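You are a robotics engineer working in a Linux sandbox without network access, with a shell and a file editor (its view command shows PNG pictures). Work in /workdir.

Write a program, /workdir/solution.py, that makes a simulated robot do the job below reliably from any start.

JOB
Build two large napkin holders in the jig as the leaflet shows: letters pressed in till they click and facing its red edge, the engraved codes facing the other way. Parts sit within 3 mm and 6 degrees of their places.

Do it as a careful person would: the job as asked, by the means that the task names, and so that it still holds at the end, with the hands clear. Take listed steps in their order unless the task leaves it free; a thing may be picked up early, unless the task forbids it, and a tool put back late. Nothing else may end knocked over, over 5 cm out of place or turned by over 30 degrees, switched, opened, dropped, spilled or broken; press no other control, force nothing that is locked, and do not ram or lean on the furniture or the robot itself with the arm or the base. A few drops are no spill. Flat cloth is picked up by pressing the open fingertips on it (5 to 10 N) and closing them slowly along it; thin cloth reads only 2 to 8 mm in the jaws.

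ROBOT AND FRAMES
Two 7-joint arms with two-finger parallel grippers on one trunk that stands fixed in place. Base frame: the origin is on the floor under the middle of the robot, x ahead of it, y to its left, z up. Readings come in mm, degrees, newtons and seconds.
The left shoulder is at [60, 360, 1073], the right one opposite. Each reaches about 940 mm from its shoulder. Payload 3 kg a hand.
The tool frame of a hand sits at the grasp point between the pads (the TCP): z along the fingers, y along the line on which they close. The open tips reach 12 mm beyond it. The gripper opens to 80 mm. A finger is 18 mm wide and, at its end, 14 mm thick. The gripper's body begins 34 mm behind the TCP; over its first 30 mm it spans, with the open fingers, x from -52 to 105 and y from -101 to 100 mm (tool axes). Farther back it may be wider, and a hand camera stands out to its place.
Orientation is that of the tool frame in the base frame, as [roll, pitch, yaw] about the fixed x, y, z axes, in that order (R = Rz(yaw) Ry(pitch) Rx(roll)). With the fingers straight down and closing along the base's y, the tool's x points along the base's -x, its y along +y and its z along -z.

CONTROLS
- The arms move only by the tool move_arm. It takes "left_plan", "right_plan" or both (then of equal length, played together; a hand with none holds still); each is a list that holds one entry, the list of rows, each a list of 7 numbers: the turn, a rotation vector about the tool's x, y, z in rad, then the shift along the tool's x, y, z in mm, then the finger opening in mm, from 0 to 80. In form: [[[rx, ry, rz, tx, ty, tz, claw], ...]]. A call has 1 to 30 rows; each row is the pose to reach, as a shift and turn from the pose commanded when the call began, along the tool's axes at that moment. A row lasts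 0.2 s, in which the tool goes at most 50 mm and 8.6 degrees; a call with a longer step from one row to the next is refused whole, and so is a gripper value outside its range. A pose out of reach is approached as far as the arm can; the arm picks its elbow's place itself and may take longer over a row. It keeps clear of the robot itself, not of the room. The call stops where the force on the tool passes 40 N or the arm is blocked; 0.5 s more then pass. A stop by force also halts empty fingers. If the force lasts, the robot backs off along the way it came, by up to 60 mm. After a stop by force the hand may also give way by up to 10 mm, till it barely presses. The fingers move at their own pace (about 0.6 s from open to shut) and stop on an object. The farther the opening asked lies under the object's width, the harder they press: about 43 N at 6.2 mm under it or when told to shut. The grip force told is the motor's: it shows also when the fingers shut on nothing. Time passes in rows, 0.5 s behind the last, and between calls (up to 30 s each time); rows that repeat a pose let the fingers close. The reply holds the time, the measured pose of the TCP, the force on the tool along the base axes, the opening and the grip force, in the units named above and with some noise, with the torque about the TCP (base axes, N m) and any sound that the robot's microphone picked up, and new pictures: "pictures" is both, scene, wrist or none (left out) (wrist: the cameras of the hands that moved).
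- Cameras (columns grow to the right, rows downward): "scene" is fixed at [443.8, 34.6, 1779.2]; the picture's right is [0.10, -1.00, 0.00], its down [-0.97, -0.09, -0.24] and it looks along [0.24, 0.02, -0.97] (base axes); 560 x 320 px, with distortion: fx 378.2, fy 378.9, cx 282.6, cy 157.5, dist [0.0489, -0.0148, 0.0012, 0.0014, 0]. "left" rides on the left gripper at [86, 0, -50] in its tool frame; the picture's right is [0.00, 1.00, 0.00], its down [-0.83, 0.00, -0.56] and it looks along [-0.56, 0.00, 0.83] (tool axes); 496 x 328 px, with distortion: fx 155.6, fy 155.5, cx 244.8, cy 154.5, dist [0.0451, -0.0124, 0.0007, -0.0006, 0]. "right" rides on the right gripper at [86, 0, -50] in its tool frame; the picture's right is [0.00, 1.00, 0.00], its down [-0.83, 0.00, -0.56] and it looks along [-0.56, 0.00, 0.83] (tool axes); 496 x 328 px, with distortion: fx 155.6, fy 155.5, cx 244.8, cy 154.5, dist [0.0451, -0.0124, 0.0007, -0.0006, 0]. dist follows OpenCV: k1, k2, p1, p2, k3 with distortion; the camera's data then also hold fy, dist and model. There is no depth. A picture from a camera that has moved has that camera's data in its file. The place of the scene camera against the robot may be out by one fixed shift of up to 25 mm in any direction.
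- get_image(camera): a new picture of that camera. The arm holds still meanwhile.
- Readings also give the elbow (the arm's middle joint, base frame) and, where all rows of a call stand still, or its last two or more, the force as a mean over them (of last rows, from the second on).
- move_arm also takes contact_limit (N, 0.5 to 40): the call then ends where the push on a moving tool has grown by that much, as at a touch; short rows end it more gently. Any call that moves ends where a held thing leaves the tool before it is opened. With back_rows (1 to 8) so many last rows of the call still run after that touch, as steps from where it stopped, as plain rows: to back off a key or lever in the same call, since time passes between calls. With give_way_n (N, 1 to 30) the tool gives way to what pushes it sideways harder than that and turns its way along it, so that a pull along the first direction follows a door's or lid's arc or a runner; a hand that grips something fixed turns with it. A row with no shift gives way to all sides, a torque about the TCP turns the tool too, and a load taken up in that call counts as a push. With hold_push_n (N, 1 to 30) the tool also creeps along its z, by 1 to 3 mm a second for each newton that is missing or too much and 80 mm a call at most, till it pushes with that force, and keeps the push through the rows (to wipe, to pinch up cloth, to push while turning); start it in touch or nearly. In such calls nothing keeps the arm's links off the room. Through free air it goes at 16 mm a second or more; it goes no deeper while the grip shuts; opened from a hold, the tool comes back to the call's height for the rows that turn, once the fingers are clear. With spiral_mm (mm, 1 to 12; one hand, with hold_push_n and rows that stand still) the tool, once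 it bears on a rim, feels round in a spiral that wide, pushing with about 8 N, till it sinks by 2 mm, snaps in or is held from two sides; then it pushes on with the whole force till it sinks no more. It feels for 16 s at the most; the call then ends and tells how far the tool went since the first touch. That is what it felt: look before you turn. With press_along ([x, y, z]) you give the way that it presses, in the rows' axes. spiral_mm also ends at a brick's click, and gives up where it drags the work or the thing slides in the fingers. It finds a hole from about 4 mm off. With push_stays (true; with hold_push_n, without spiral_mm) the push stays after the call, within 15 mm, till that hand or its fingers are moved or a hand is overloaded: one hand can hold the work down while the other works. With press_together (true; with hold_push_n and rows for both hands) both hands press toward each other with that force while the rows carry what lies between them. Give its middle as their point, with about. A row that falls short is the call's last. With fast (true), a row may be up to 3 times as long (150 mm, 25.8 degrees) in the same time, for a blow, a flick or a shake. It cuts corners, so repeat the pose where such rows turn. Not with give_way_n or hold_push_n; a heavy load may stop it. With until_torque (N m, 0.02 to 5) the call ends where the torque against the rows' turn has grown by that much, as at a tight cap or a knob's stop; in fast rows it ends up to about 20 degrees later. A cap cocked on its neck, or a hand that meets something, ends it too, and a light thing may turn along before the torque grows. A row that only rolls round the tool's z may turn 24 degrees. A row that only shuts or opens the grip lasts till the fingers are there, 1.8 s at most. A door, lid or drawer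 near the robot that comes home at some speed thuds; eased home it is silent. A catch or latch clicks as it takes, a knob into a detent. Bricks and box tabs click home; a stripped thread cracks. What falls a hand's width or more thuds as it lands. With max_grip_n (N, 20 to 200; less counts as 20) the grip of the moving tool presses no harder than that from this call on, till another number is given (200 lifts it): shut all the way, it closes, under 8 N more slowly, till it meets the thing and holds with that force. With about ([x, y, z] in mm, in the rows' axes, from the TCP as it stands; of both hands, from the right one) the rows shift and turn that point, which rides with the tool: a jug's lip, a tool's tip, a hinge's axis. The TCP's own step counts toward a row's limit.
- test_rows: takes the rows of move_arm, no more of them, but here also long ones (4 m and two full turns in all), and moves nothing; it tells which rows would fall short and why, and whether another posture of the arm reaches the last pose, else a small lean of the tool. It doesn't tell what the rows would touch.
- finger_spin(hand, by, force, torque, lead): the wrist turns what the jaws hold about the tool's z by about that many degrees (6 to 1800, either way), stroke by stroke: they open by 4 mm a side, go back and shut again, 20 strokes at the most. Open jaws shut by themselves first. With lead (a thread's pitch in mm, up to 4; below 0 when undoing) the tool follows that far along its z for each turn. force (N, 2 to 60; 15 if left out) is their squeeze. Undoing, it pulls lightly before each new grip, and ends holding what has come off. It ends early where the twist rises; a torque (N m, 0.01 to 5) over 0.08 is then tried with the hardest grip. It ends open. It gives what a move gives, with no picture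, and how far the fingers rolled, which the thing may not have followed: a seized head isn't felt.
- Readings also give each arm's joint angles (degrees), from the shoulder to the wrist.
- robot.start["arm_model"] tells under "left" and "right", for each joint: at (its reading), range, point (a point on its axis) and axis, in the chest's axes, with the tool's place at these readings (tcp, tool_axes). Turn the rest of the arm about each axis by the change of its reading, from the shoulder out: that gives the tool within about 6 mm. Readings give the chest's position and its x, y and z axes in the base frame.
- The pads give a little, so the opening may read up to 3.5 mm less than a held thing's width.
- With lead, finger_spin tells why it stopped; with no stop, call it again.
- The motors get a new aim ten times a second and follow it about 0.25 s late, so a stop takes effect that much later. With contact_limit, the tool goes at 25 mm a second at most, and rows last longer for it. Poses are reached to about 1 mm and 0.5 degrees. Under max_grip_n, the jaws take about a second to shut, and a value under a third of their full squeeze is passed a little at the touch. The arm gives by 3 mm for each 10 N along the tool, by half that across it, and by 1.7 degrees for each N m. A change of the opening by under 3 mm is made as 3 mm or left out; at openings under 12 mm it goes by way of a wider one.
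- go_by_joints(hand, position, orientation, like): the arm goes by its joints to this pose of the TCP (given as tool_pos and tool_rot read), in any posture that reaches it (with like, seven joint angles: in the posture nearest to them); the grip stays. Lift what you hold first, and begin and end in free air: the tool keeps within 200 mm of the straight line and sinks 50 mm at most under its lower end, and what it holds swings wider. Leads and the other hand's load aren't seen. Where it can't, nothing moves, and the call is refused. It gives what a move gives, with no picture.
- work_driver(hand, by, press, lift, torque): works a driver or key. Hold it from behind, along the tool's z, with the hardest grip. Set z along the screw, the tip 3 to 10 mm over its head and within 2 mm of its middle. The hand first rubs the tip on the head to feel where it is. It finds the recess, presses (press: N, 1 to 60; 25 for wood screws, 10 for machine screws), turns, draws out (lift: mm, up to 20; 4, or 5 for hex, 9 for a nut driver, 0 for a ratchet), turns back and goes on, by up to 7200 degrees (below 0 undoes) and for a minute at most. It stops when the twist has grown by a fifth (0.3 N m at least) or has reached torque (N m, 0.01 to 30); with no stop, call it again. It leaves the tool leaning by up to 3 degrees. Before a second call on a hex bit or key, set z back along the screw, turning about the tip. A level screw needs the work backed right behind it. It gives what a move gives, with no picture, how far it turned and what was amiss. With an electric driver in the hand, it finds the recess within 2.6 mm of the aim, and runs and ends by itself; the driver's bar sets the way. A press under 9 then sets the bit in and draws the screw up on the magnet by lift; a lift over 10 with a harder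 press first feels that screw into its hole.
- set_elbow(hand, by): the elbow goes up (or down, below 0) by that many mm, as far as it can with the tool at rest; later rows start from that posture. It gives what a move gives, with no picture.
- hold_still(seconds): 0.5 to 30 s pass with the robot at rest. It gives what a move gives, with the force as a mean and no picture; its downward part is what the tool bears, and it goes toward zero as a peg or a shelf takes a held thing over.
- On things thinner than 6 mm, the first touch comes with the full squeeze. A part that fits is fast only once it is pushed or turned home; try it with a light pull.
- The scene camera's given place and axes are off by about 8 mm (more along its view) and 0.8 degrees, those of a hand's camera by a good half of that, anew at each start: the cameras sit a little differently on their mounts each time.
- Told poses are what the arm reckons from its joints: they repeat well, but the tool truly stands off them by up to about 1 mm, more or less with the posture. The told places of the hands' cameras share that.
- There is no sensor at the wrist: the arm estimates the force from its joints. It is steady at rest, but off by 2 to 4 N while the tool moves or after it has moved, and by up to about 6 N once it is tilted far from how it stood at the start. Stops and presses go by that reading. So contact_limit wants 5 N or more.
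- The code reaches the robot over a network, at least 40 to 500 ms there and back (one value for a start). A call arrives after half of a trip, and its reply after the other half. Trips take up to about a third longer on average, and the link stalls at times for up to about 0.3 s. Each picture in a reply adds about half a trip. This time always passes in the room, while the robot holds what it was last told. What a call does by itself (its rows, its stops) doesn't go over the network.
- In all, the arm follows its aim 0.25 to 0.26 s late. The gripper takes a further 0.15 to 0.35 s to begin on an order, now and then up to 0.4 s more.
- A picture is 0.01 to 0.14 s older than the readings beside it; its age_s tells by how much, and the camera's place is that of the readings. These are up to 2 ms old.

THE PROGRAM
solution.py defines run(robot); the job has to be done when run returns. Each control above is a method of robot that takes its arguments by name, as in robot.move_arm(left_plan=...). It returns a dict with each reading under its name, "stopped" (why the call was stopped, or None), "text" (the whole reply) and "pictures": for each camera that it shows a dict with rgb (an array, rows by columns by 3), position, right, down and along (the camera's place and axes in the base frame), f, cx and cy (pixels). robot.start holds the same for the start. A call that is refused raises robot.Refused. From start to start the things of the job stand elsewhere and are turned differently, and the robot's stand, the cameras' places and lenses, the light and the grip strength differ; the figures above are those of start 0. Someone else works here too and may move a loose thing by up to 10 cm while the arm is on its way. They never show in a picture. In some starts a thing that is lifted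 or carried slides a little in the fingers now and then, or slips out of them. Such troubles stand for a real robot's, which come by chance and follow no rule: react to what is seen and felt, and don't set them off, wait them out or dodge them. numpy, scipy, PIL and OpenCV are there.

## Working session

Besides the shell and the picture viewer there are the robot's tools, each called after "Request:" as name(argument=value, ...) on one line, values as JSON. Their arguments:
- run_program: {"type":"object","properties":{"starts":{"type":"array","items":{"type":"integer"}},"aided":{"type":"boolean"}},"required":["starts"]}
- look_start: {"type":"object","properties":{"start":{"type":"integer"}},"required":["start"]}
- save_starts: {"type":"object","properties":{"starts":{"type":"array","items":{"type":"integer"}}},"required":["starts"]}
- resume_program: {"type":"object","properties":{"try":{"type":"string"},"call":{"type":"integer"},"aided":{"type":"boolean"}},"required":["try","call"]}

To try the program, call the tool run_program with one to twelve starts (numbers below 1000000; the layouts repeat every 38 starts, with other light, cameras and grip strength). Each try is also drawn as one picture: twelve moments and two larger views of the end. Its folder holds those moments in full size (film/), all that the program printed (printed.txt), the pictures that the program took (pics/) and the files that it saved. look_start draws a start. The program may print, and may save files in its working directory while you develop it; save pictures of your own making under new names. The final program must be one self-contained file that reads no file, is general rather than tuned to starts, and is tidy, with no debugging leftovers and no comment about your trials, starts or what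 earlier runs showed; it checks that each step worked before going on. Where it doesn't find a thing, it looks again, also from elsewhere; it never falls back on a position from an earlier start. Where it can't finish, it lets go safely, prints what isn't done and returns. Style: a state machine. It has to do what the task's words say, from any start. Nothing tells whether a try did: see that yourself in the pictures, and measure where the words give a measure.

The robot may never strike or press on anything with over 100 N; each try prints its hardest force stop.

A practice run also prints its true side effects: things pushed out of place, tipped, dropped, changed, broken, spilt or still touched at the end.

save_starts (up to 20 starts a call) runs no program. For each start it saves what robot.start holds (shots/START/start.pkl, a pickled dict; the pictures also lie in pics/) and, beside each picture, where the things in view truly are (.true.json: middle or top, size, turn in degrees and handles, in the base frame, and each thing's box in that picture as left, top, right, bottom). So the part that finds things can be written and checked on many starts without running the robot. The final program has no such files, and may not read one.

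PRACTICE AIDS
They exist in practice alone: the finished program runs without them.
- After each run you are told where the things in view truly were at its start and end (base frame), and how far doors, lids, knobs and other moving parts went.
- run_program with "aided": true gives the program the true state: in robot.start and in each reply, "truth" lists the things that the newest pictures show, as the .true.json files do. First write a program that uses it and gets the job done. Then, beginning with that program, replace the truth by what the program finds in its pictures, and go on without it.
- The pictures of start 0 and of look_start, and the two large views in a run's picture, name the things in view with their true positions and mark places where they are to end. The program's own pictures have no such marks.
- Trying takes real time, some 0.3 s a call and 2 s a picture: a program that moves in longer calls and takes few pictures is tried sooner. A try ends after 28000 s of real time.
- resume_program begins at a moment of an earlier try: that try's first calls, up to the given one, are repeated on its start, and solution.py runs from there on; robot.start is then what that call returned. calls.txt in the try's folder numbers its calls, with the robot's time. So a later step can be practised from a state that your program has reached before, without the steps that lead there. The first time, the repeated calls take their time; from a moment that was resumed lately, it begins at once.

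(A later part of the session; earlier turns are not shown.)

```bash
cd /workdir; cp -r src src_085; wc -l src/*.py; python3 dev/sum1.py 085 | cut -c1-330
```

```text
   186 src/1_geometry.py
   275 src/2_vision.py
   319 src/3_arm.py
   309 src/4_kit.py
   363 src/5_plates.py
   269 src/6_chars.py
   511 src/7_rescue.py
   148 src/8_job.py
  2380 total
## s/085_start1 
  left_first_8: INJ <66 INST slip left hand>
  S:left_first_8: l X.79 X.68 M76r57(-97,-234,5) L-0.1 / X.98 M80l3(-105,-198,12) L0.8 / X.99
  left_first_8: |90(0.0,0.2) P16c P805.4]-
  left_5: |96(0.0,0.2) 4N 7.1 P15c P805.3]-
  left_last_8: !lost <100 INST slip left hand>
  S:left_last_8: l X.99 M107l10(-53,-197,12) L0.8 / X.97
  left_last_8: |116(0.0,0.2) 5N 7.0 P18c P805.5]-
  left_K: |123(0.0,0.2) P20c P805.7]-
  left_N: |129(0.0,0.2) 2N 6.8 P18c P805.9]-
  right_first_8: |137(0.0,0.2) P20c P]-
  right_5: |143(0.0,0.2) 0N 7.5 2N 7.1 P13c P804.8]-
  right_last_8: |151(0.0,0.2) 1N 6.7 P14c P]-
  right_K: |158(0.0,0.2) P18c P805.2]-
  right_N: |164(0.0,0.2) 4N 8.2 7N 7.9 7N 7.9 P19c P805.1]-
  left_engraved_plate: INJ !thud <171 TAKE slip left hand>
  S:left_engraved_plate: l X.99 M180l39(-105,-152,3) L0.7 / X.00 M184r12E !reach:the arm would meet the ot off !reach:the arm would meet the ot off <186 INST the left arm did not get to its pose> !reach:the arm would meet the ot off !reach:the arm would meet the ot off <187 INST the left arm did not get to its pose> ref ref !rea
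  FINISH: !52 N <187 FINI slip right hand>
  end 2498 s Not done: the left engraved plate is not fitted; the right engraved plate is not fitted
## /085_start12 
  left_foot: INJ <42 TAKE slip left hand>
  S:left_foot: l X.96 M49l3E d d d d d d d d d <52 INST it did not go between the fences> d
  left_first_8: |80(0.0,0.2) P13c P804.8]-
  left_5: |86(0.0,0.2) 5N 8.5 |88(0.0,-1.0) 7N 9.9 |90(0.0,1.4) 7N 9.4 |92(0.0,-2.2) 9N 9.3 |94(0.0,2.6) 6N 9.8 |96(0.0,-3.4) 7N 9.7 |98(1.2,0.2) 5N 8.4 2N 7.9 7N 7.3 P23- P804.7]- P26- P804.7]- P28- P804.7]- <104 INST it did not click>
  S:left_5: l X.99 M111l42(-222,-224,2) L-0.3 / X.99 M115l3(-157,-198,13) L2.9 / X.00
  left_5: |124(0.0,0.2) 2N 6.9 P14c P804.8]-
  left_last_8: |131(0.0,0.2) 2N 7.0 P16c P]-
  left_K: <138 INST it has slid in the fingers> !lost <138 RECO slip left hand>
  S:left_K: l X.94 NUDGE / X.92 NUDGE / X.92 M151r121(-105,-223,9) L0.1 / X.89 M155r46(234,-214,11) L0.1 / X.93 M159l18(-141,-130,12) !lost <160 REST slip left hand> / X.99
  left_K: |168(0.0,0.2) P28- P805.2]- <170 INST it has slid in the fingers> !lost <171 RECO slip left hand>
  right_first_8: |177(0.0,0.2) P12c P805.4]-
  right_5: |183(0.0,0.2) 0N 7.2 P15c P805.3]-
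  right_last_8: |190(0.0,0.2) 3N 7.0 P15c P805.3]-
  right_K: |197(0.0,0.2) P19c P805.4]-
  right_N: |203(0.0,0.2) 1N 8.0 4N 7.6 5N 7.7 3N 7.6 P16c P805.5]-
  left_engraved_plate: INJ !thud !thud, thud <211 TAKE slip left hand>
  S:left_engraved_plate: l l l l u u l l l l <255 SEAR it was not found> / l l l l l l l l <299 SEAR it was not found> / l l l l l l l l <343 SEAR it was not found> / l l l l l l l l <387 SEAR it was not found>
  S:left_engraved_plate: l l l l l l l l <443 SEAR it was not found>
  end 4438 s stopped
## /085_start15 
  left_first_8: |69(0.0,0.2) P15c P805.4]-
  left_5: INJ <72 INST slip left hand>
  S:left_5: l X.88 M79l26(-157,-198,12) L0.1 / X.93
  left_5: |88(0.0,0.2) -1N 7.1 P13c P805.3]-
  left_last_8: INJ <92 TAKE slip left hand>
  left_last_8: |104(0.0,0.2) 1N 6.7 P14c P805.5]-
  left_K: |111(0.0,0.2) P16c P805.8]-
  left_N: |117(0.0,0.2) 1N 8.1 3N 7.9 4N 6.5 P18c P805.9]-
  right_first_8: |127(0.0,0.2) P12c P805.6]-
  right_5: |133(0.0,0.2) 5N 6.8 P19c P805.6]-
  right_last_8: |140(0.0,0.2) 4N 6.7 P18c P805.6]-
  right_K: |147(0.0,0.2) P17c P805.9]-
  right_N: |153(0.0,0.2) -1N 7.1 P17c P805.8]-
  end 2126 s Both napkin holders are built.
## /085_start17 
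  right_drilled_plate: INJ !thud <59 INST slip left hand>
  S:right_drilled_plate: l X.37 X.87 <69 REST there is no room to grip it> / X.90 <72 REST there is no room to grip it> / X.87 <75 REST there is no room to grip it> / X.88 <78 REST there is no room to grip it>
  left_first_8: |83(0.0,0.2) P15c P806.9]-
  left_5: |89(0.0,0.2) 3N 7.0 P15c P806.5]-
  left_last_8: |96(0.0,0.2) 2N 7.0 P17c P806.5]-
  left_K: |103(0.0,0.2) P16c P806.6]-
  left_N: |109(0.0,0.2) -0N 7.6 3N 6.6 P21c P806.9]-
  left_engraved_plate: INJ !thud, thud <115 TAKE slip left hand>
  S:left_engraved_plate: l X.78 X.85 NUDGE / X.89 NUDGE / X.88 M133l26(-105,-153,20) L1.0 / l X.91 M141r2E i i i i i i i i i i i i i i i i i i i i i <146 INST its tabs did not find their slots> i
  S:right_drilled_plate: X.92 <151 REST there is no room to grip it> / X.90 <154 REST there is no room to grip it> / X.89 <157 REST there is no room to grip it> / X.90 <160 REST there is no room to grip it> / X.90 <163 REST there is no room to grip it> / X.89 <166 REST there is no room to grip it> / X.90 <169 REST there is no ro
  end 2126 s Not done: the right drilled plate is not fitted; the right first 8 is not fitted; the right 5 is not fitted; the right last 8 is not fitted; the right
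## /085_start19 
  left_first_8: |70(0.0,0.2) P15c P805.6]-
  left_5: INJ <73 INST slip left hand>
  S:left_5: l X.87 NUDGE / X.69 X.65 M86r56(-222,-210,3) L0.4 / X.73 X.74 M93l4(-157,-197,12) L3.5 / X.89 M97l3(-157,-197,13) !lost <98 REST slip left hand> / X.00 X.00 l X.87 M111r86(-222,-211,9) L0.8 / X.90 M115l1(-157,-197,13) L2.6 / X.86
  left_5: |124(0.0,0.2) 1N 7.1 P15c P805.7]-
  left_last_8: |131(0.0,0.2) 0N 6.8 P14c P805.5]-
  left_K: |138(0.0,0.2) P16c P805.6]-
  left_N: |144(0.0,0.2) 2N 7.0 P19c P805.7]-
  right_first_8: |151(0.0,0.2) P16c P805.6]-
  right_5: |157(0.0,0.2) 5N 8.4 3N 6.9 P14c P805.7]-
  right_last_8: |165(0.0,0.2) 7N 8.7 |167(0.0,-1.0) 7N 9.7 |169(0.0,1.4) 4N 8.9 |171(0.0,-2.2) 8N 10.0 <173 INST it has slid in the fingers> L1.0
  right_last_8: |186(0.0,0.2) 3N 6.8 P15c P805.8]-
  right_K: |193(0.0,0.2) P15c P806.1]-
  right_N: |199(0.0,0.2) 2N 8.4 6N 8.7 7N 8.9 |203(0.0,-1.0) 7N 11.3 |205(0.0,1.4) 1N 8.3 4N 8.7 6N 8.7 8N 8.9 |210(0.0,-2.2) 5N 11.3 |212(0.0,2.6) 6N 11.6 |214(0.0,-3.4) 5N 11.2 |216(1.2,0.2) 4N 9.9 |218(-1.2,0.2) 4N 9.8 <219 INST its pins did not find their holes> !lost <219 RECO slip right hand>
  S:right_N: l X.75 X.71 M229l33(222,-234,15) L1.3 / l X.93 M237r1(77,-141,12) L1.8 / X.90 M241r1(77,-141,12) L0.0 / X.89
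  right_N: |250(0.0,0.2) 2N 8.0 5N 8.2 6N 8.1 P18c P806.3]-
  end 4011 s Both napkin holders are built.
## /085_start21 
  left_foot: INJ !43 N <44 INST the left arm was stopped (stopped in row 1 (left> <44 RECO slip left hand>
  left_first_8: |76(0.0,0.2) P11c P805.7]-
  left_5: |82(0.0,0.2) 2N 7.2 P16c P805.6]-
  left_last_8: |89(0.0,0.2) 5N 8.5 0N 6.9 P15c P806.1]-
  left_K: |97(0.0,0.2) P17c P806.3]-
  left_N: |103(0.0,0.2) 1N 6.7 P20c P806.2]-
  right_first_8: |111(0.0,0.2) P15c P805.6]-
  right_5: |117(0.0,0.2) 2N 7.0 P16c P805.4]-
  right_last_8: |124(0.0,0.2) 2N 6.7 P16c P805.7]-
  right_K: |131(0.0,0.2) P17c P805.8]-
  right_N: |137(0.0,0.2) 1N 7.1 P17c P805.7]-
  end 1998 s Both napkin holders are built.
## /085_start26 
  left_first_8: |70(0.0,0.2) P12c P805.7]-
  left_5: |76(0.0,0.2) 2N 7.4 5N 7.0 P16c P805.8]-
  left_last_8: |84(0.0,0.2) 3N 6.6 P17c P805.6]-
  left_K: |91(0.0,0.2) P15c P805.6]-
  left_N: |97(0.0,0.2) 0N 7.4 0N 6.9 P19c P805.7]-
  right_first_8: |106(0.0,0.2) P14c P805.4]-
  right_5: |112(0.0,0.2) 0N 7.5 4N 6.8 P15c P805.3]-
  right_last_8: |120(0.0,0.2) 1N 6.9 P16c P805.1]-
  right_K: |127(0.0,0.2) P20c P805.2]-
  right_N: |133(0.0,0.2) 2N 7.2 P16c P805.3]-
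  left_engraved_plate: INJ <138 TAKE slip left hand>
  S:left_engraved_plate: l X.26 X.41 l l !thud X.23 X.68 NUDGE / X.92 NUDGE / X.92 NUDGE / X.92 NUDGE / X.91 NUDGE / X.91 NUDGE / X.88 NUDGE / l X.91 NUDGE / X.94 NUDGE / X.91 NUDGE / X.96 NUDGE / X.92 NUDGE / X.94 NUDGE / X.93 NUDGE / X.92 NUDGE / X.94 NUDGE / X.94 NUDGE / X.95 NUDGE / X.90 NUDGE / X.94 NUDGE / X.90
  right_engraved_plate: INJ i i i i i i i i i <237 INST its tabs did not find their slots> i
  end 3789 s Not done: the left engraved plate is not fitted
## s/085_start3 
  left_first_8: |75(0.0,0.2) P13c P805.1]-
  left_5: |81(0.0,0.2) 7N 9.6 !lost <83 INST slip left hand>
  S:left_5: l X.88 M90l138(-222,-224,-5) L0.1 / X.85 M94r79(-222,-209,7) L0.9 / !reach:joint 6, 7 at its end (1  !reach:joint 6, 7 at its end (1  off !reach:joint 6, 7 at its end (1  off !reach:joint 6, 7 at its end (1  off !reach:joint 6, 7 at its end (1  off X.75 X.70 M101l34(-222,-234,5) <101 REST there was no room for the fi
  left_5: !lost <132 INST slip left hand>
  left_K: |137(0.0,0.2) P14c P805.2]-
  left_N: |143(0.0,0.2) 3N 7.5 6N 7.6 5N 7.7 P17c P805.4]-
  right_first_8: <153 INST it has slid in the fingers> L4.2
  right_first_8: <172 INST it has slid in the fingers> L4.8
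  S:right_first_8: X.46 X.45 l X.53 X.47 l l X.43 X.14 l X.22 X.07 l X.50 X.45 l X.65 X.66 M232l21(105,-198,12) L0.2 / X.53 X.52
  right_first_8: <241 FIND it is not where it was expected>
  right_first_8: <259 FIND it is not where it was expected>
  right_first_8: <267 FIND it is not where it was expected>
  right_K: !lost <269 INST slip right hand>
  S:right_K: l X.79 X.77 M279r38(222,-224,2) L1.0 / X.81 M283r17(141,-130,12) L1.9 / X.79 X.78
  right_K: !move_arm the right wrist leant on some |296(0.0,0.2) !move_arm the right wrist leant on some !move_arm the right wrist leant on some !move_arm the right wrist leant on some !move_arm the right wrist leant on some P18c !move_arm the right wrist leant on some P805.1]- !move_arm the right wrist leant on some !move_arm t
  right_N: |302(0.0,0.2) 6N 9.5 |304(0.0,-1.0) 8N 10.6 |306(0.0,1.4) 4N 8.2 4N 8.2 |309(0.0,-2.2) 8N 10.5 |311(0.0,2.6) 7N 10.6 |313(0.0,-3.4) 8N 10.3 |315(1.2,0.2) 5N 7.6 P15c P804.4]-
  right_engraved_plate: INJ <325 TAKE slip right hand>
  end 4360 s stopped
## /085_start31 
  left_first_8: INJ <66 INST slip left hand>
  S:left_first_8: l X.95 NUDGE / X.89 M76l129(-222,-224,-8) L0.1 / X.83 M80r71(-222,-211,7) <80 REST the right hand did not get hold of it> / X.75 X.84 M86l120(-222,-224,-8) L0.2 / X.89 M90r80(-222,-211,7) L0.1 / !reach:joint 6, 7 at its end (1  !reach:joint 6, 7 at its end (1  off !reach:joint 6, 7 at its end (1  off !reach:joi
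  left_first_8: |104(0.0,0.2) P12c P805.8]-
  left_5: |110(0.0,0.2) 4N 7.4 2N 7.3 4N 7.0 P15c P805.7]-
  left_last_8: INJ <116 TAKE slip left hand>
  left_last_8: |128(0.0,0.2) 0N 7.1 P16c P805.9]-
  left_K: |135(0.0,0.2) P19c P]-
  left_N: |141(0.0,0.2) 1N 7.7 2N 7.1 P16c P806.1]-
  right_first_8: |150(0.0,0.2) P16c P805.3]-
  right_5: |156(0.0,0.2) 1N 7.3 4N 6.6 P11c P805.1]-
  right_last_8: |164(0.0,0.2) 3N 7.3 6N 6.5 P14c P805.3]-
  right_K: |172(0.0,0.2) P18c P805.2]-
  right_N: |178(0.0,0.2) 2N 7.7 4N 7.7 7N 8.4 6N 9.0 |183(0.0,-1.0) 4N 9.7 |185(0.0,1.4) 4N 10.0 |187(0.0,-2.2) 6N 10.8 |189(0.0,2.6) 6N 10.6 |191(0.0,-3.4) 5N 10.6 |193(1.2,0.2) 2N 9.1 4N 8.0 6N 7.3 P18c P805.4]-
  left_engraved_plate: !lost <200 TAKE slip left hand>
  S:left_engraved_plate: l X.62 !40 N X.46 l !40 N X.56 X.61 M216l48(-129,-169,56) L-0.1 / l X.95 M224r13E !reach:the arm would meet the ot off !reach:the arm would meet the ot off <226 INST the left arm did not get to its pose> !reach:the arm would meet the ot off !reach:the arm would meet the ot off <227 INST the left arm did 
  FINISH: off
  end 3802 s Not done: the left engraved plate is not fitted; the right engraved plate is not fitted
## /085_start36 
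  left_drilled_plate: INJ <52 INST slip right hand>
  S:left_drilled_plate: l X.72 X.71 u M63r47(-95,9,43) L0.2 / l X.94 M72r2E i
  left_first_8: |92(0.0,0.2) P15c P805.7]-
  left_5: |98(0.0,0.2) 2N 6.8 P17c P805.7]-
  left_last_8: |105(0.0,0.2) 3N 6.8 P16c P805.9]-
  left_K: |112(0.0,0.2) P19c P806.1]-
  left_N: |118(0.0,0.2) 4N 8.0 5N 7.4 P21c P806.5]-
  right_first_8: |127(0.0,0.2) P13c P805.6]-
  right_5: |133(0.0,0.2) 2N 7.3 4N 6.9 P14c P805.7]-
  right_last_8: |141(0.0,0.2) 0N 6.9 P13c P]-
  right_K: |148(0.0,0.2) P19c P805.9]-
  right_N: |154(0.0,0.2) 2N 6.2 P20c P806.1]-
  left_engraved_plate: INJ <159 TAKE slip left hand>
  S:left_engraved_plate: l X.96 M168r13E !reach:the arm would meet the ot off !reach:the arm would meet the ot off <170 INST the left arm did not get to its pose> !reach:the arm would meet the ot off !reach:the arm would meet the ot off <171 INST the left arm did not get to its pose> ref !41 N <171 RECO the right arm was stopped
  FINISH: !reach:the arm would meet the ot off !reach:the arm would meet the ot off !reach:the arm would meet the ot off !reach:the arm would meet the ot off ref !reach:the arm would meet the ot off !reach:the arm would meet the ot off ref !reach:the arm would meet the ot off !reach:the arm would meet the ot off ref !reach:the a
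  end 2311 s Not done: the left engraved plate is not fitted; the right engraved plate is not fitted
## s/085_start4 
  right_drilled_plate: INJ <59 INST slip left hand>
  S:right_drilled_plate: l X.23 X.66 <69 REST there is no room to grip it> / l X.97 X.91 <79 REST there is no room to grip it> / l X.95 X.91 <89 REST there is no room to grip it> / l X.91 X.94 <99 REST there is no room to grip it>
  left_first_8: !lost <101 INST slip left hand> !thud
  S:left_first_8: l X.29 X.03 l X.08 X.07 l X.05 X.10 l X.04 X.04 l X.26 X.24 l l X.00 X.00 l X.00 X.00 <163 SEAR it was not found> / l X.09 X.24 l X.10 X.00 l X.04 X.00 l X.09 X.12 l X.20 X.28 l X.00 X.01 l X.12 X.00 l X.08 off !46 N X.05 <230 SEAR it was not found> / l X.26 X.00 l X.07 X.00 l X.00 X.00 l X.14 X.04 l X.21 X.46 
  left_K: <437 INST its slots> L0.3
  S:left_drilled_plate: l X.28 X.35 l X.83 <452 REST there is no room to grip it> / X.94 <456 REST there is no room to grip it> / X.96 <460 REST there is no room to grip it> / X.95 <464 REST there is no room to grip it> / X.97 <468 REST there is no room to grip it>
  S:left_K: X.94 M471r18(-141,-130,12) L1.8 / X.92
  end 4233 s stopped
## s/085_start6 
  left_drilled_plate: INJ !thud <58 INST slip right hand>
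  S:left_drilled_plate: l X.60 X.78 M68r32(94,-7,22) L0.3 / X.98 M72r2E i
  right_drilled_plate: INJ <80 TAKE slip left hand>
  left_first_8: |100(0.0,0.2) P11c P805.8]-
  left_5: |106(0.0,0.2) 1N 7.1 P18c P805.7]-
  left_last_8: |113(0.0,0.2) 1N 7.2 4N 7.0 P14c P805.7]-
  left_K: |121(0.0,0.2) P15c P805.8]-
  left_N: |127(0.0,0.2) 1N 6.6 P19c P805.9]-
  right_first_8: |135(0.0,0.2) P12c P805.3]-
  right_5: |141(0.0,0.2) 2N 7.0 P10c P805.6]-
  right_last_8: |148(0.0,0.2) 0N 7.0 P14c P805.5]-
  right_K: |155(0.0,0.2) P17c P805.5]-
  right_N: |161(0.0,0.2) 0N 7.4 1N 7.6 4N 7.1 P16c P805.7]-
  end 2255 s Both napkin holders are built.
```

```bash
cd /workdir; cat src/5_plates.py
```

```text
# ---------------------------------------------------------------- the plates

BASE = shift(0, SHOULDER, -THICKNESS / 2)       # the line on which a plate stands


def above_foot(points, _):
    return points[:, 1] > SHOULDER + 4


def between_pads(held):
    """The nearest pose in the hand at which a plate lies flat between the pads."""
    side = np.sign(held[1, 2])
    pose = aligned(held, 2, np.array([0, side, 0]))
    pose[1, 3] = side * THICKNESS / 2
    return pose


class Plate(Part):
    """A plate, whose face is the side that ends toward the red edge. Its slots are at `slot_v`.

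    From the block on the helper's side, the helper lifts it by a tab and hands it to the arm."""

    def __init__(self, kit, name, shape, slot_v):
        self.block, self.slot_v = kit.other.place(315, 22.5, 51.3), slot_v
        super().__init__(kit, name, shape, self.block, kit.foot)

    @property
    def seat(self):
        return levelled(self.kit.foot.pose) @ shift(0, self.slot_v - THICKNESS / 2, -SHOULDER) @ UPRIGHT

    def stands(self, view):
        """Whether the view from above shows the plate in its slots. If so, its pose is noted."""
        view = view.balanced()
        fits = [Fit(self.shape, [view], self.leaning(self.seat, lean), (1.5, 0.7, 1, 3, 3, 1.5), 6, above_foot, ()) for lean in (-4, 0, 4)]
        fit = max(fits, key=lambda fit: fit.share)
        u, v, w = apply(inv(self.seat) @ fit.pose, (0, PLATE_TOP, 0)) - (0, PLATE_TOP, 0)
        note('stands', self.name, u, v, w, fit.share)
        if fit.share < 0.5 or abs(u) > 8 or not -10 < v < 11:
            return False
        self.pose = self.leaning(self.seat, np.degrees(w / (PLATE_TOP - SHOULDER)))
        return True

    def lean(self, pose):
        """How far the plate's top leans toward the red edge."""
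        return to_vector(inv(self.seat) @ pose)[0]

    def leaning(self, pose, degrees):
        return pose @ BASE @ turn('x', degrees - self.lean(pose)) @ inv(BASE)

    def by_top(self, depth, outward=48.0):
        """The arm's pose with its fingers astride the plate's top."""
        return shift(self.out * outward, PLATE_TOP - depth, -THICKNESS / 2) @ inv(UPRIGHT) @ self.arm.hand(90, 0, 35)

    def find(self):
        self.arm.park()
        self.accept(self.sight(self.helper, 140, tilt=25), 0.45)

    def take(self):
        giver, upper = self.helper, levelled(self.pose @ self.upside)
        tab = apply(self.upside, (-self.out * SLOT_U, 0, 0))[0]

        def pose_at(tilt, clear=-0.8):
            return by_corner(upper @ shift(tab, SHOULDER - clear, -9) @ giver.hand(0, tilt), 1)

        tilt = giver.least_tilt(pose_at)
        if not self.face_down:
            self.await_plate(False)
        giver.grip(TAB_WIDTH + 11)
        giver.travel(pose_at(tilt, 7), 880)
        giver.settle(pose_at(tilt, 4), 0.6)
        giver.lean(pose_at(tilt))
        giver.seize(self, upper @ self.upside, TAB_WIDTH)
        giver.move(raised(giver.aim, 20))

    def turning_place(self):
        return self.kit.other.place(120, -75, 165)

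    def meeting(self, backward):
        """The plate's pose as it changes hands. One that lay face down is then backward."""
        if backward:
            return shift(600, 0, self.kit.jig[2, 3] + 145) @ AHEAD @ UPRIGHT @ self.shape.flip
        return self.kit.place(45, -55, 145) @ UPRIGHT

    def await_plate(self, backward):
        arm, ready = self.arm, self.meeting(backward) @ self.by_top(12) @ shift(0, 0, -110)
        if gap(arm.aim, ready)[0] > 1:
            arm.grip(30)
            if backward:
                arm.repose((600, arm.sign * 200, 1060), ready, WRIST_ROUND)
            arm.travel(ready)

    def measure_hold(self, holder, viewer):
        fit = self.fit(viewer.look(), holder.pose @ holder.held)
        note('held', desc(inv(holder.pose @ holder.held) @ fit.pose), fit.share, fit.holes)
        holder.held = inv(holder.pose) @ fit.pose

    def hand_over(self):
        arm, giver = self.arm, self.helper
        self.measure_hold(giver, giver)
        backward = giver.held[2, 2] > 0
        if not giver.turned_up:
            giver.rise(890)
            giver.swing(self.turning_place(), up=True)
        giver.travel(self.meeting(backward) @ inv(giver.held), 885)
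        self.await_plate(backward)
        self.measure_hold(giver, giver)
        plate = giver.pose @ giver.held
        arm.move(plate @ self.by_top(12) @ shift(0, 0, -30))
        arm.move(plate @ self.by_top(12), step=15)
        arm.seize(self, plate, THICKNESS)
        giver.release(40, Status.HELD)
        giver.move(giver.aim @ shift(0, 0, -70))
        self.measure_hold(arm, giver)
        arm.held = between_pads(arm.held)
        if backward:
            giver.move(shift(-30, giver.sign * 160) @ giver.aim)
            self.turn_round(250)

    def turn_round(self, height):
        """Turns the face of the held plate toward the robot, at that height over the rack."""
        arm = self.arm
        arm.by_steps([self.kit.place(300, -130, height) @ arm.hand(180 + 90 * way, 0, -35 * way) for way in (1, 0, -1)], WRIST_LEANING)
        arm.move(self.hover(height - 82, self.out * 170))

    def tipped(self, tilt):
        """The plate in its slots, with its top tipped toward the robot."""
        tabs = shift(0, TAB_END, -THICKNESS / 2)
        return self.seat @ tabs @ turn('x', tilt) @ inv(tabs)

    def hover(self, height, across=0.0, behind=0.0, tilt=None):
        """The arm's pose with the held plate that high over its slots, tipped as far as the arm's reach asks for."""
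        def pose_at(t):
            return self.seat @ shift(across, height, -behind) @ inv(self.seat) @ self.tipped(t) @ inv(self.arm.held)

        return pose_at(self.arm.least_tilt(pose_at, 0, LONGEST_STRETCH - 3) if tilt is None else tilt)

    def install(self):
        arm = self.arm
        if self.helper.load is self:
            self.hand_over()
        self.line_up()
        for across, behind in (1.6, 1.3) * AROUND[:21 if self.failures else 9]:
            seat = self.hover(0, across, behind)
            arm.move(raised(seat, 15))
            arm.settle(raised(seat, 13), 0.5, apply(arm.held, (0, TAB_END, 0)))
            height = (arm.lean(raised(seat, 3.5), 2.5) - seat)[2, 3]
            if height < 7.2:
                height = (arm.lean(raised(seat, -3), 2.5) - seat)[2, 3]
            note('insert', across, behind, desc(inv(self.seat) @ arm.pose @ arm.held), arm.force)
            if -2.2 < height < 3.5 + abs(self.lean(seat @ arm.held)) / 4:
                break
        else:
            raise Failed('its tabs did not find their slots')
        arm.lean(raised(seat, height))
        arm.release(14, Status.LOST)
        arm.move(self.in_reach(self.hover(height, across, behind, 0)), step=3)
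        arm.move(arm.aim @ shift(0, 0, -50))
        if not self.stands(self.kit.overhead()):
            raise Failed('it does not stand in its slots')
        self.status = Status.FITTED

    def in_reach(self, pose):
        """The pose, with the fingers tipped away from the robot as far as the arm's reach asks for."""
        def pose_at(tilt):
            return placed(turn('y', -tilt) @ pose, pose[:3, 3])

        return pose_at(self.arm.least_tilt(pose_at, 0, LONGEST_STRETCH - 3))

    def straighten(self):
        """Sets the standing plate upright between the nearly shut fingers."""
        arm = self.arm
        astride = self.in_reach(self.leaning(self.pose, 0) @ self.by_top(0, 58))
        arm.grip(30)
        arm.travel(astride @ shift(0, 0, -40), 930)
        arm.settle(astride, 0.5)
        for opening in (20, 13, 8.5, 8.5, 30):
            arm.grip(opening)
        arm.move(astride @ shift(0, 0, -50))

    def recheck(self):
        if gap(self.pose, self.seat)[0] < 160 and self.stands(self.kit.overhead()):
            self.status = Status.FITTED

    def homes(self):
        return [self.block, self.block @ self.shape.flip]

    def sites(self):
        return ([(self.site(u, TAB_END + 3, 0), TAB_WIDTH, 0) for u in (-SLOT_U, SLOT_U)]
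                + [(self.site(u, v), THICKNESS, 2) for u, v in ((-48, 46), (0, 46), (48, 46), (-65, 5), (65, 5), (0, -38))])

    def entries(self, grasp):
        """The arm can take the plate to its slots, and the helper can hand it over if it holds it as it would at the block."""
        if grasp.arm is self.arm:
            return [(self.tipped(tilt), tilt / 2) for tilt in (0, 4, 8)]
        tool = inv(grasp.held)
        if tool[0, 3] * self.out < 0 and tool[1, 3] < SHOULDER and tool[1, 0] > 0.85 and tool[1, 2] > -0.3:
            return [(raised(self.turning_place(), -25) @ self.helper.hand() @ grasp.held, 10 * (tool[2, 2] > 0))]
        return []


class DrilledPlate(Plate):
    """The front plate. While a character is pressed in, the helper backs it at the v of `backstop`."""

    def __init__(self, kit):
        super().__init__(kit, 'drilled plate', DRILLED, -SLOT_V)
        self.backstop, self.backed = THICKNESS / 2 - SLOT_V + 0.5, False

    def fit(self, view, guess):
        near = shift(0, 0, -THICKNESS * (view.facing(DRILLED, guess) < 0))
        return Fit(DRILLED, [view], view.match_holes(DRILLED.holes, guess @ near, 15, FREE) @ inv(near), FREE, 2.5)

    def line_up(self):
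        """Brings the plate over its slots, where the helper sees it together with the foot."""
        arm, foot = self.arm, self.kit.foot.pose
        arm.move(self.hover(70))
        view = self.kit.watch()
        seen = Fit(FOOT, [view], view.search(FOOT, foot, 8)[0][1], (0.4, 0.4, 1, 5, 5, 3))
        arm.move(self.hover(16))
        fit = self.fit(self.helper.look(), arm.pose @ arm.held)
        note('plate', desc(inv(arm.pose @ arm.held) @ fit.pose), fit.share, fit.holes, 'foot', desc(inv(foot) @ seen.pose), seen.share)
        error = to_vector(inv(arm.pose @ arm.held) @ shift(*(foot - seen.pose)[:3, 3]) @ fit.pose)
        arm.held = arm.held @ from_vector(error * (0, 0, 1, 1, 1, 0))

    def open_holes(self):
        return DRILLED.holes[[hole for c in self.kit.characters if c.status is not Status.FITTED for hole in c.glyph.holes]]

    def see(self, view, leans=(-2, 0.5, 3), behind=0.0):
        """The standing plate as this view of the arm's camera shows it, sought at these leans."""
        view, holes = view.balanced(), self.open_holes()
        height = 0.4 if len(holes) > 4 and not behind else 0.02
        spread = (1, 0.7, 1, 2, 2, 2) if len(holes) == len(DRILLED.holes) else (1, 0.5, 0.15, 1.5, height, 1.5)
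        fits = []
        for lean in leans:
            guess = self.leaning(self.pose @ shift(0, 0, -behind), lean)
            guess = Fit(DRILLED, [view], guess, (1, 0.02, 0.02, 1, 0.02, 1), 10, above_foot, holes[:0]).pose
            fits.append(Fit(DRILLED, [view], guess, spread, 4, above_foot, holes))
        fit = max(fits, key=lambda fit: fit.share + fit.holes / 10)
        note('plate', to_vector(inv(self.kit.pocket @ shift(0, -SLOT_V - THICKNESS / 2, FOOT_THICKNESS - SHOULDER) @ UPRIGHT) @ fit.pose), fit.holes, fit.share)
        if fit.share < 0.3:
            self.status = Status.LOST
            raise Failed('the plate is not seen in its slots')
        return fit.pose

    def backing(self):
        """The helper's pose with its open fingers astride the plate's inner top corner, the rear one against the plate."""
        pocket = self.kit.pocket
        u = apply(inv(pocket), self.pose[:3, 3])[0]
        corner = pocket @ shift(u - self.out * 67, self.backstop, FOOT_THICKNESS - SHOULDER + 46.5)
        return corner @ turn('xz', (42, -self.out * 67)) @ turn('xz', (180, 90)) @ shift(0, self.out * 4.9, -12)

    def way_in(self):
        """The helper's poses from where it stands by up to the plate."""
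        backing = self.backing()
        return shift(0, self.out * 120, 90) @ backing, shift(0, self.out * 25, 45) @ backing, backing @ shift(0, 0, -20)

    def stand_by(self):
        helper, standby = self.helper, self.way_in()[0]
        if gap(helper.aim, standby)[0] > 20:
            park((self.arm, helper))
            helper.grip(28)
            helper.repose(helper.staging, standby, WRIST_INWARD)
            helper.move(at_height(standby, 980), standby)

    def back(self):
        """Sets the helper's fingers astride the plate, so that it stands upright and can be pushed on."""
        helper, self.backed = self.helper, True
        first, before = len(self.open_holes()) == len(DRILLED.holes), self.lean(self.pose)
        helper.move(*self.way_in()[1:])
        helper.move(self.backing(), step=5)
        helper.grip(13)
        for _ in range(2):
            self.pose = self.see(self.arm.look(), (-1, 1.5))
            lean = self.lean(self.pose)
            if not first and -1.2 < lean < max(1.3, before + 0.7):
                break
            self.backstop += 1.65 * np.clip(lean - 0.3, -2, 2.5) if abs(lean) > 0.7 else -1.0
            helper.move(self.backing(), step=1)
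            if lean > 0.7:
                break

    def free(self):
        if self.backed:
            self.helper.grip(28)
            self.helper.move(*self.way_in()[::-1])
            self.backed = False


class EngravedPlate(Plate):
    """The rear plate. It waits upright in a rack, with its code toward the robot."""

    def __init__(self, kit):
        super().__init__(kit, 'engraved plate', ENGRAVED, SLOT_V)
        self.home = self.pose = kit.place(315, -110.5 - THICKNESS / 2, 56) @ UPRIGHT @ ENGRAVED.flip
        self.needs, self.racked = kit.front, True

    def homes(self):
        return [self.home] if self.racked else super().homes()

    def fit(self, view, guess):
        return Fit(SHADED, [view], guess, FREE, 10)

    def fit_in_rack(self):
        arm, views = self.arm, []
        for outward, tilt in ((25, 35), (-25, 25)):
            place = self.home @ ENGRAVED.flip @ inv(UPRIGHT) @ shift(self.out * outward, 0, 10)
            arm.travel(arm.over(place, 180, 0, tilt), 0 if views else TRAVEL_HEIGHT)
            views.append(arm.look())
        return Fit(SHADED, views, self.home, FREE, 10)

    def find(self):
        park((self.arm, self.helper))
        self.kit.foot.measure_seat()
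        if not self.racked:
            return super().find()
        self.accept(self.fit_in_rack(), 0.4)

    def take(self):
        """Lifts the plate out of its rack and turns its code away."""
        if not self.racked:
            return super().take()
        arm, grasp = self.arm, self.pose @ self.by_top(8)
        arm.grip(30)
        arm.rise(980)
        arm.repose(raised(grasp, 140)[:3, 3], grasp, WRIST_ROUND)
        arm.move(grasp @ shift(0, 0, -40))
        arm.settle(grasp, 0.5)
        arm.seize(self, self.pose, THICKNESS)
        arm.held = inv(self.by_top(8))
        arm.move(raised(arm.aim, 30), step=10)
        arm.move(raised(arm.aim, 35))
        self.turn_round(212)

    def line_up(self):
        """Shows the plate to the helper over the one in front, to see whether it has slid, and lowers it behind that."""
        arm = self.arm
        if apply(inv(self.seat), arm.aim[:3, 3])[2] > 30:
            arm.move(self.hover(130, 0, -75))
        arm.move(self.hover(130))
        view = self.kit.watch(175, 88, 0)
        fit = max((Fit(SHADED, [view], arm.pose @ arm.held @ turn('z', roll), (0.5, 0.5, 5, 5, 5, 1), 10) for roll in (0, -7, 7)), key=lambda fit: fit.share)
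        error = to_vector(inv(arm.pose @ arm.held) @ fit.pose) * (0, 0, 1, 1, 1, 0)
        note('rear', desc(inv(arm.pose @ arm.held) @ fit.pose), fit.share)
        if fit.share > 0.5 and (np.abs(error[2:5]) > (1.8, 2, 3)).any():
            arm.held = arm.held @ from_vector(error)

    def recheck(self):
        """Unless the plate has dropped back into its rack, it has to wait on the block from now on."""
        super().recheck()
        if self.status is Status.LOST and self.racked:
            fit = self.fit_in_rack()
            note('rack', desc(inv(self.home) @ fit.pose), fit.share)
            if fit.share > 0.45 and gap(self.home, fit.pose)[0] < 15:
                self.pose, self.status = fit.pose, Status.WAITING
            else:
                self.racked = False

    def signs(self, pose, views):
        """The code shows as a rough patch."""
        patch = apply(pose, [[(u, v, -THICKNESS) for u in range(-24, 25, 3)] for v in range(-30, 16, 3)])
        lights = [view.sample(view.light, patch) for view in views if view.facing(self.shape, pose) < -0.3]
        return sum(np.median(np.abs(np.diff(light))) / (light.mean() + 0.01) - 0.04 for light in lights)
```

```bash
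cd /workdir; grep -n "" runs/085_start36/notes.txt | sed -n '/SEARCH:left_engraved/,$p' | cut -c1-260 | head -50
```

```text
396:[1146,159] == SEARCH:left_engraved_plate 2150
397:[1151,161] rack [-18.38   6.42   3.4   -1.27   2.96  17.81] 0.22
398:[1167,165] lead [-271. -127.   24.] 1.40
399:[1179,168] examine left engraved plate [-67.93 -44.54 -41.39 -37.93 -80.96 141.87] 0.96 3
400:[1179,168] == RESTOCK:left_engraved_plate 2189
401:[1182,168] joints left [   2.   -1.   14.  129.    0.   51. -120.] 2.0
402:[1184,168] move right 27.00 2.93 12.94 [ 8. -4. 97.] [-0.  0. -0.] [ 161.  -17.  123. -174.    0. -180.] True
403:[1192,168] seize left engraved plate 26.20 27.00
404:[1194,169] in hand [-1.02  0.33  0.56  0.6  -0.24 -0.3 ] 0.52
405:[1197,169] == INSTALL:left_engraved_plate 2231
406:[1198,170] held [ 0.73  0.04  1.56 -0.17  1.78 -0.69] 0.63 0
407:[1200,170] joints right [ 18.  23.  10. 113. -49.  57. -91.] 2.6
408:[1201,170] joints right [ 25.  23.   6. 118. -74.  60. -46.] 2.0
409:[1202,170] joints right [  30.   22.    2.  127. -105.   61.  -32.] 1.7
410:[1203,170] joints right [  28.   18.   -4.  134. -149.   49.  -13.] 2.0
411:[1208,170] joints left [ 77.  20. -56. 107. -17.  76. 117.] 6.5
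412:[1209,170]   ! move_arm left hand out of reach, approached as far as the arm can: row 4 (row 4: the arm would meet the other arm; short by 13.0 mm and 0.0 degrees)
413:[1209,170] off [  -0.04   -0.1     0.08 -148.26    1.75   82.72]
414:[1210,170]   ! move_arm left hand out of reach, approached as far as the arm can: row 1 (row 1: the arm would meet the other arm; short by 42.0 mm and 0.0 degrees)
415:[1210,170] off [  -0.04   -0.1     0.08 -148.35    1.65   82.41]
416:[1210,170] MOVE FAILED target [ 602.75 -111.09 1027.32  180.     35.    -90.  ] at [ 601.1   57.7 1044.9  179.9   35.1  -90.1] q [ 74.6  35.9 -48.5  86.   -4.4  86.2 118.8]
417:[1210,170] FAILED INSTALL left engraved plate the left arm did not get to its pose
418:[1210,170] == RECOVER:left_engraved_plate+ 2259
419:[1211,170] == INSTALL:left_engraved_plate+ 2260
420:[1212,171] held [-1.73 -0.12 -3.05  2.49  2.62  3.14] 0.31 0
421:[1218,171] joints left [ 77.  20. -56. 107. -17.  76. 116.] 1.0
422:[1219,171]   ! move_arm left hand out of reach, approached as far as the arm can: row 5 (row 5: the arm would meet the other arm; short by 39.0 mm and 0.0 degrees)
423:[1219,171] off [  -0.04   -0.1     0.08 -136.38    1.55   75.62]
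424:[1220,171]   ! move_arm left hand out of reach, approached as far as the arm can: row 1 (row 1: the arm would meet the other arm; short by 39.0 mm and 0.0 degrees)
425:[1220,171] off [  -0.04   -0.1     0.08 -136.74    1.45   75.63]
426:[1220,171] MOVE FAILED target [ 602.75 -111.09 1027.32  180.     35.    -90.  ] at [ 601.3   44.3 1043.8  179.9   35.1  -90.1] q [ 74.5  37.9 -48.6  83.3  -3.   87.6 118.8]
427:[1220,171] FAILED INSTALL left engraved plate the left arm did not get to its pose
428:[1220,171] == RECOVER:left_engraved_plate++ 2272
429:[1222,171] refused [ 602.1    40.91  911.44 -180.    -72.    -30.  ] it found no way there; nothing moved
430:[1223,171]   ! move_arm stopped in row 3 (left hand): the force on the tool passed its limit at 41 N (the readings are from after the stop) (hand on the other arm); the commanded pose is now the measured one
431:[1223,171] MOVE FAILED target [ 602.1    40.91 1021.44 -180.    -75.     -0.  ] at [596.1  43.3 958.  179.1 -77.1   1.6] q [  98.    41.8  -60.2  115.8 -109.3   27.2  -18.5]
432:[1223,171] FAILED RECOVER left engraved plate the right arm was stopped (stopped in row 3 (left hand): the force on the tool passed its limit at 41 N (the readings are from after the stop) (hand on the other arm); the commanded pose is now the measured one
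433:[1223,171] == RECOVER:left_engraved_plate+++ 2278
434:[1225,171]   ! move_arm stopped in row 3 (left hand): the force on the tool passed its limit at 43 N (the readings are from after the stop) (hand on the other arm); the commanded pose is now the measured one
435:[1225,171] MOVE FAILED target [ 596.1   43.3 1038.  -180.   -75.    -0. ] at [594.1  43.4 985.2 176.6 -77.9   3.7] q [ 100.2   38.3  -62.3  117.1 -108.2   28.3  -22.9]
436:[1225,171] FAILED RECOVER left engraved plate the right arm was stopped (stopped in row 3 (left hand): the force on the tool passed its limit at 43 N (the readings are from after the stop) (hand on the other arm); the commanded pose is now the measured one
437:[1225,171] == RECOVER:left_engraved_plate++++ 2281
438:[1227,171] refused [ 594.1   43.4 1065.2 -180.   -72.   -30. ] it found no way there; nothing moved
439:[1228,171]   ! move_arm right hand out of reach, approached as far as the arm can: row 1 (row 1: the arm would meet the other arm; short by 35.0 mm and 0.0 degrees)
440:[1228,171] off [   0.4     1.52    0.72 -107.69   -1.3    30.82]
441:[1229,171]   ! move_arm right hand out of reach, approached as far as the arm can: row 1 (row 1: the arm would meet the other arm; short by 37.0 mm and 1.0 degrees)
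442:[1229,171] off [   0.3     1.52    0.72 -107.79   -1.3    30.85]
443:[1229,171] MOVE FAILED target [ 594.1   43.4 1175.2 -180.   -75.    -0. ] at [ 596.    44.7 1063.1 -176.7  -76.5   -3.1] q [ 105.1   28.8  -69.   117.4 -102.9   26.5  -35.9]
444:[1229,171] refused [ 594.1   43.4 1175.2  180.     0.     0. ] it found no way there; nothing moved
445:[1230,171]   ! move_arm right hand out of reach, approached as far as the arm can: row 1 (row 1: the arm would meet the other arm; short by 34.0 mm and 0.0 degrees)
```

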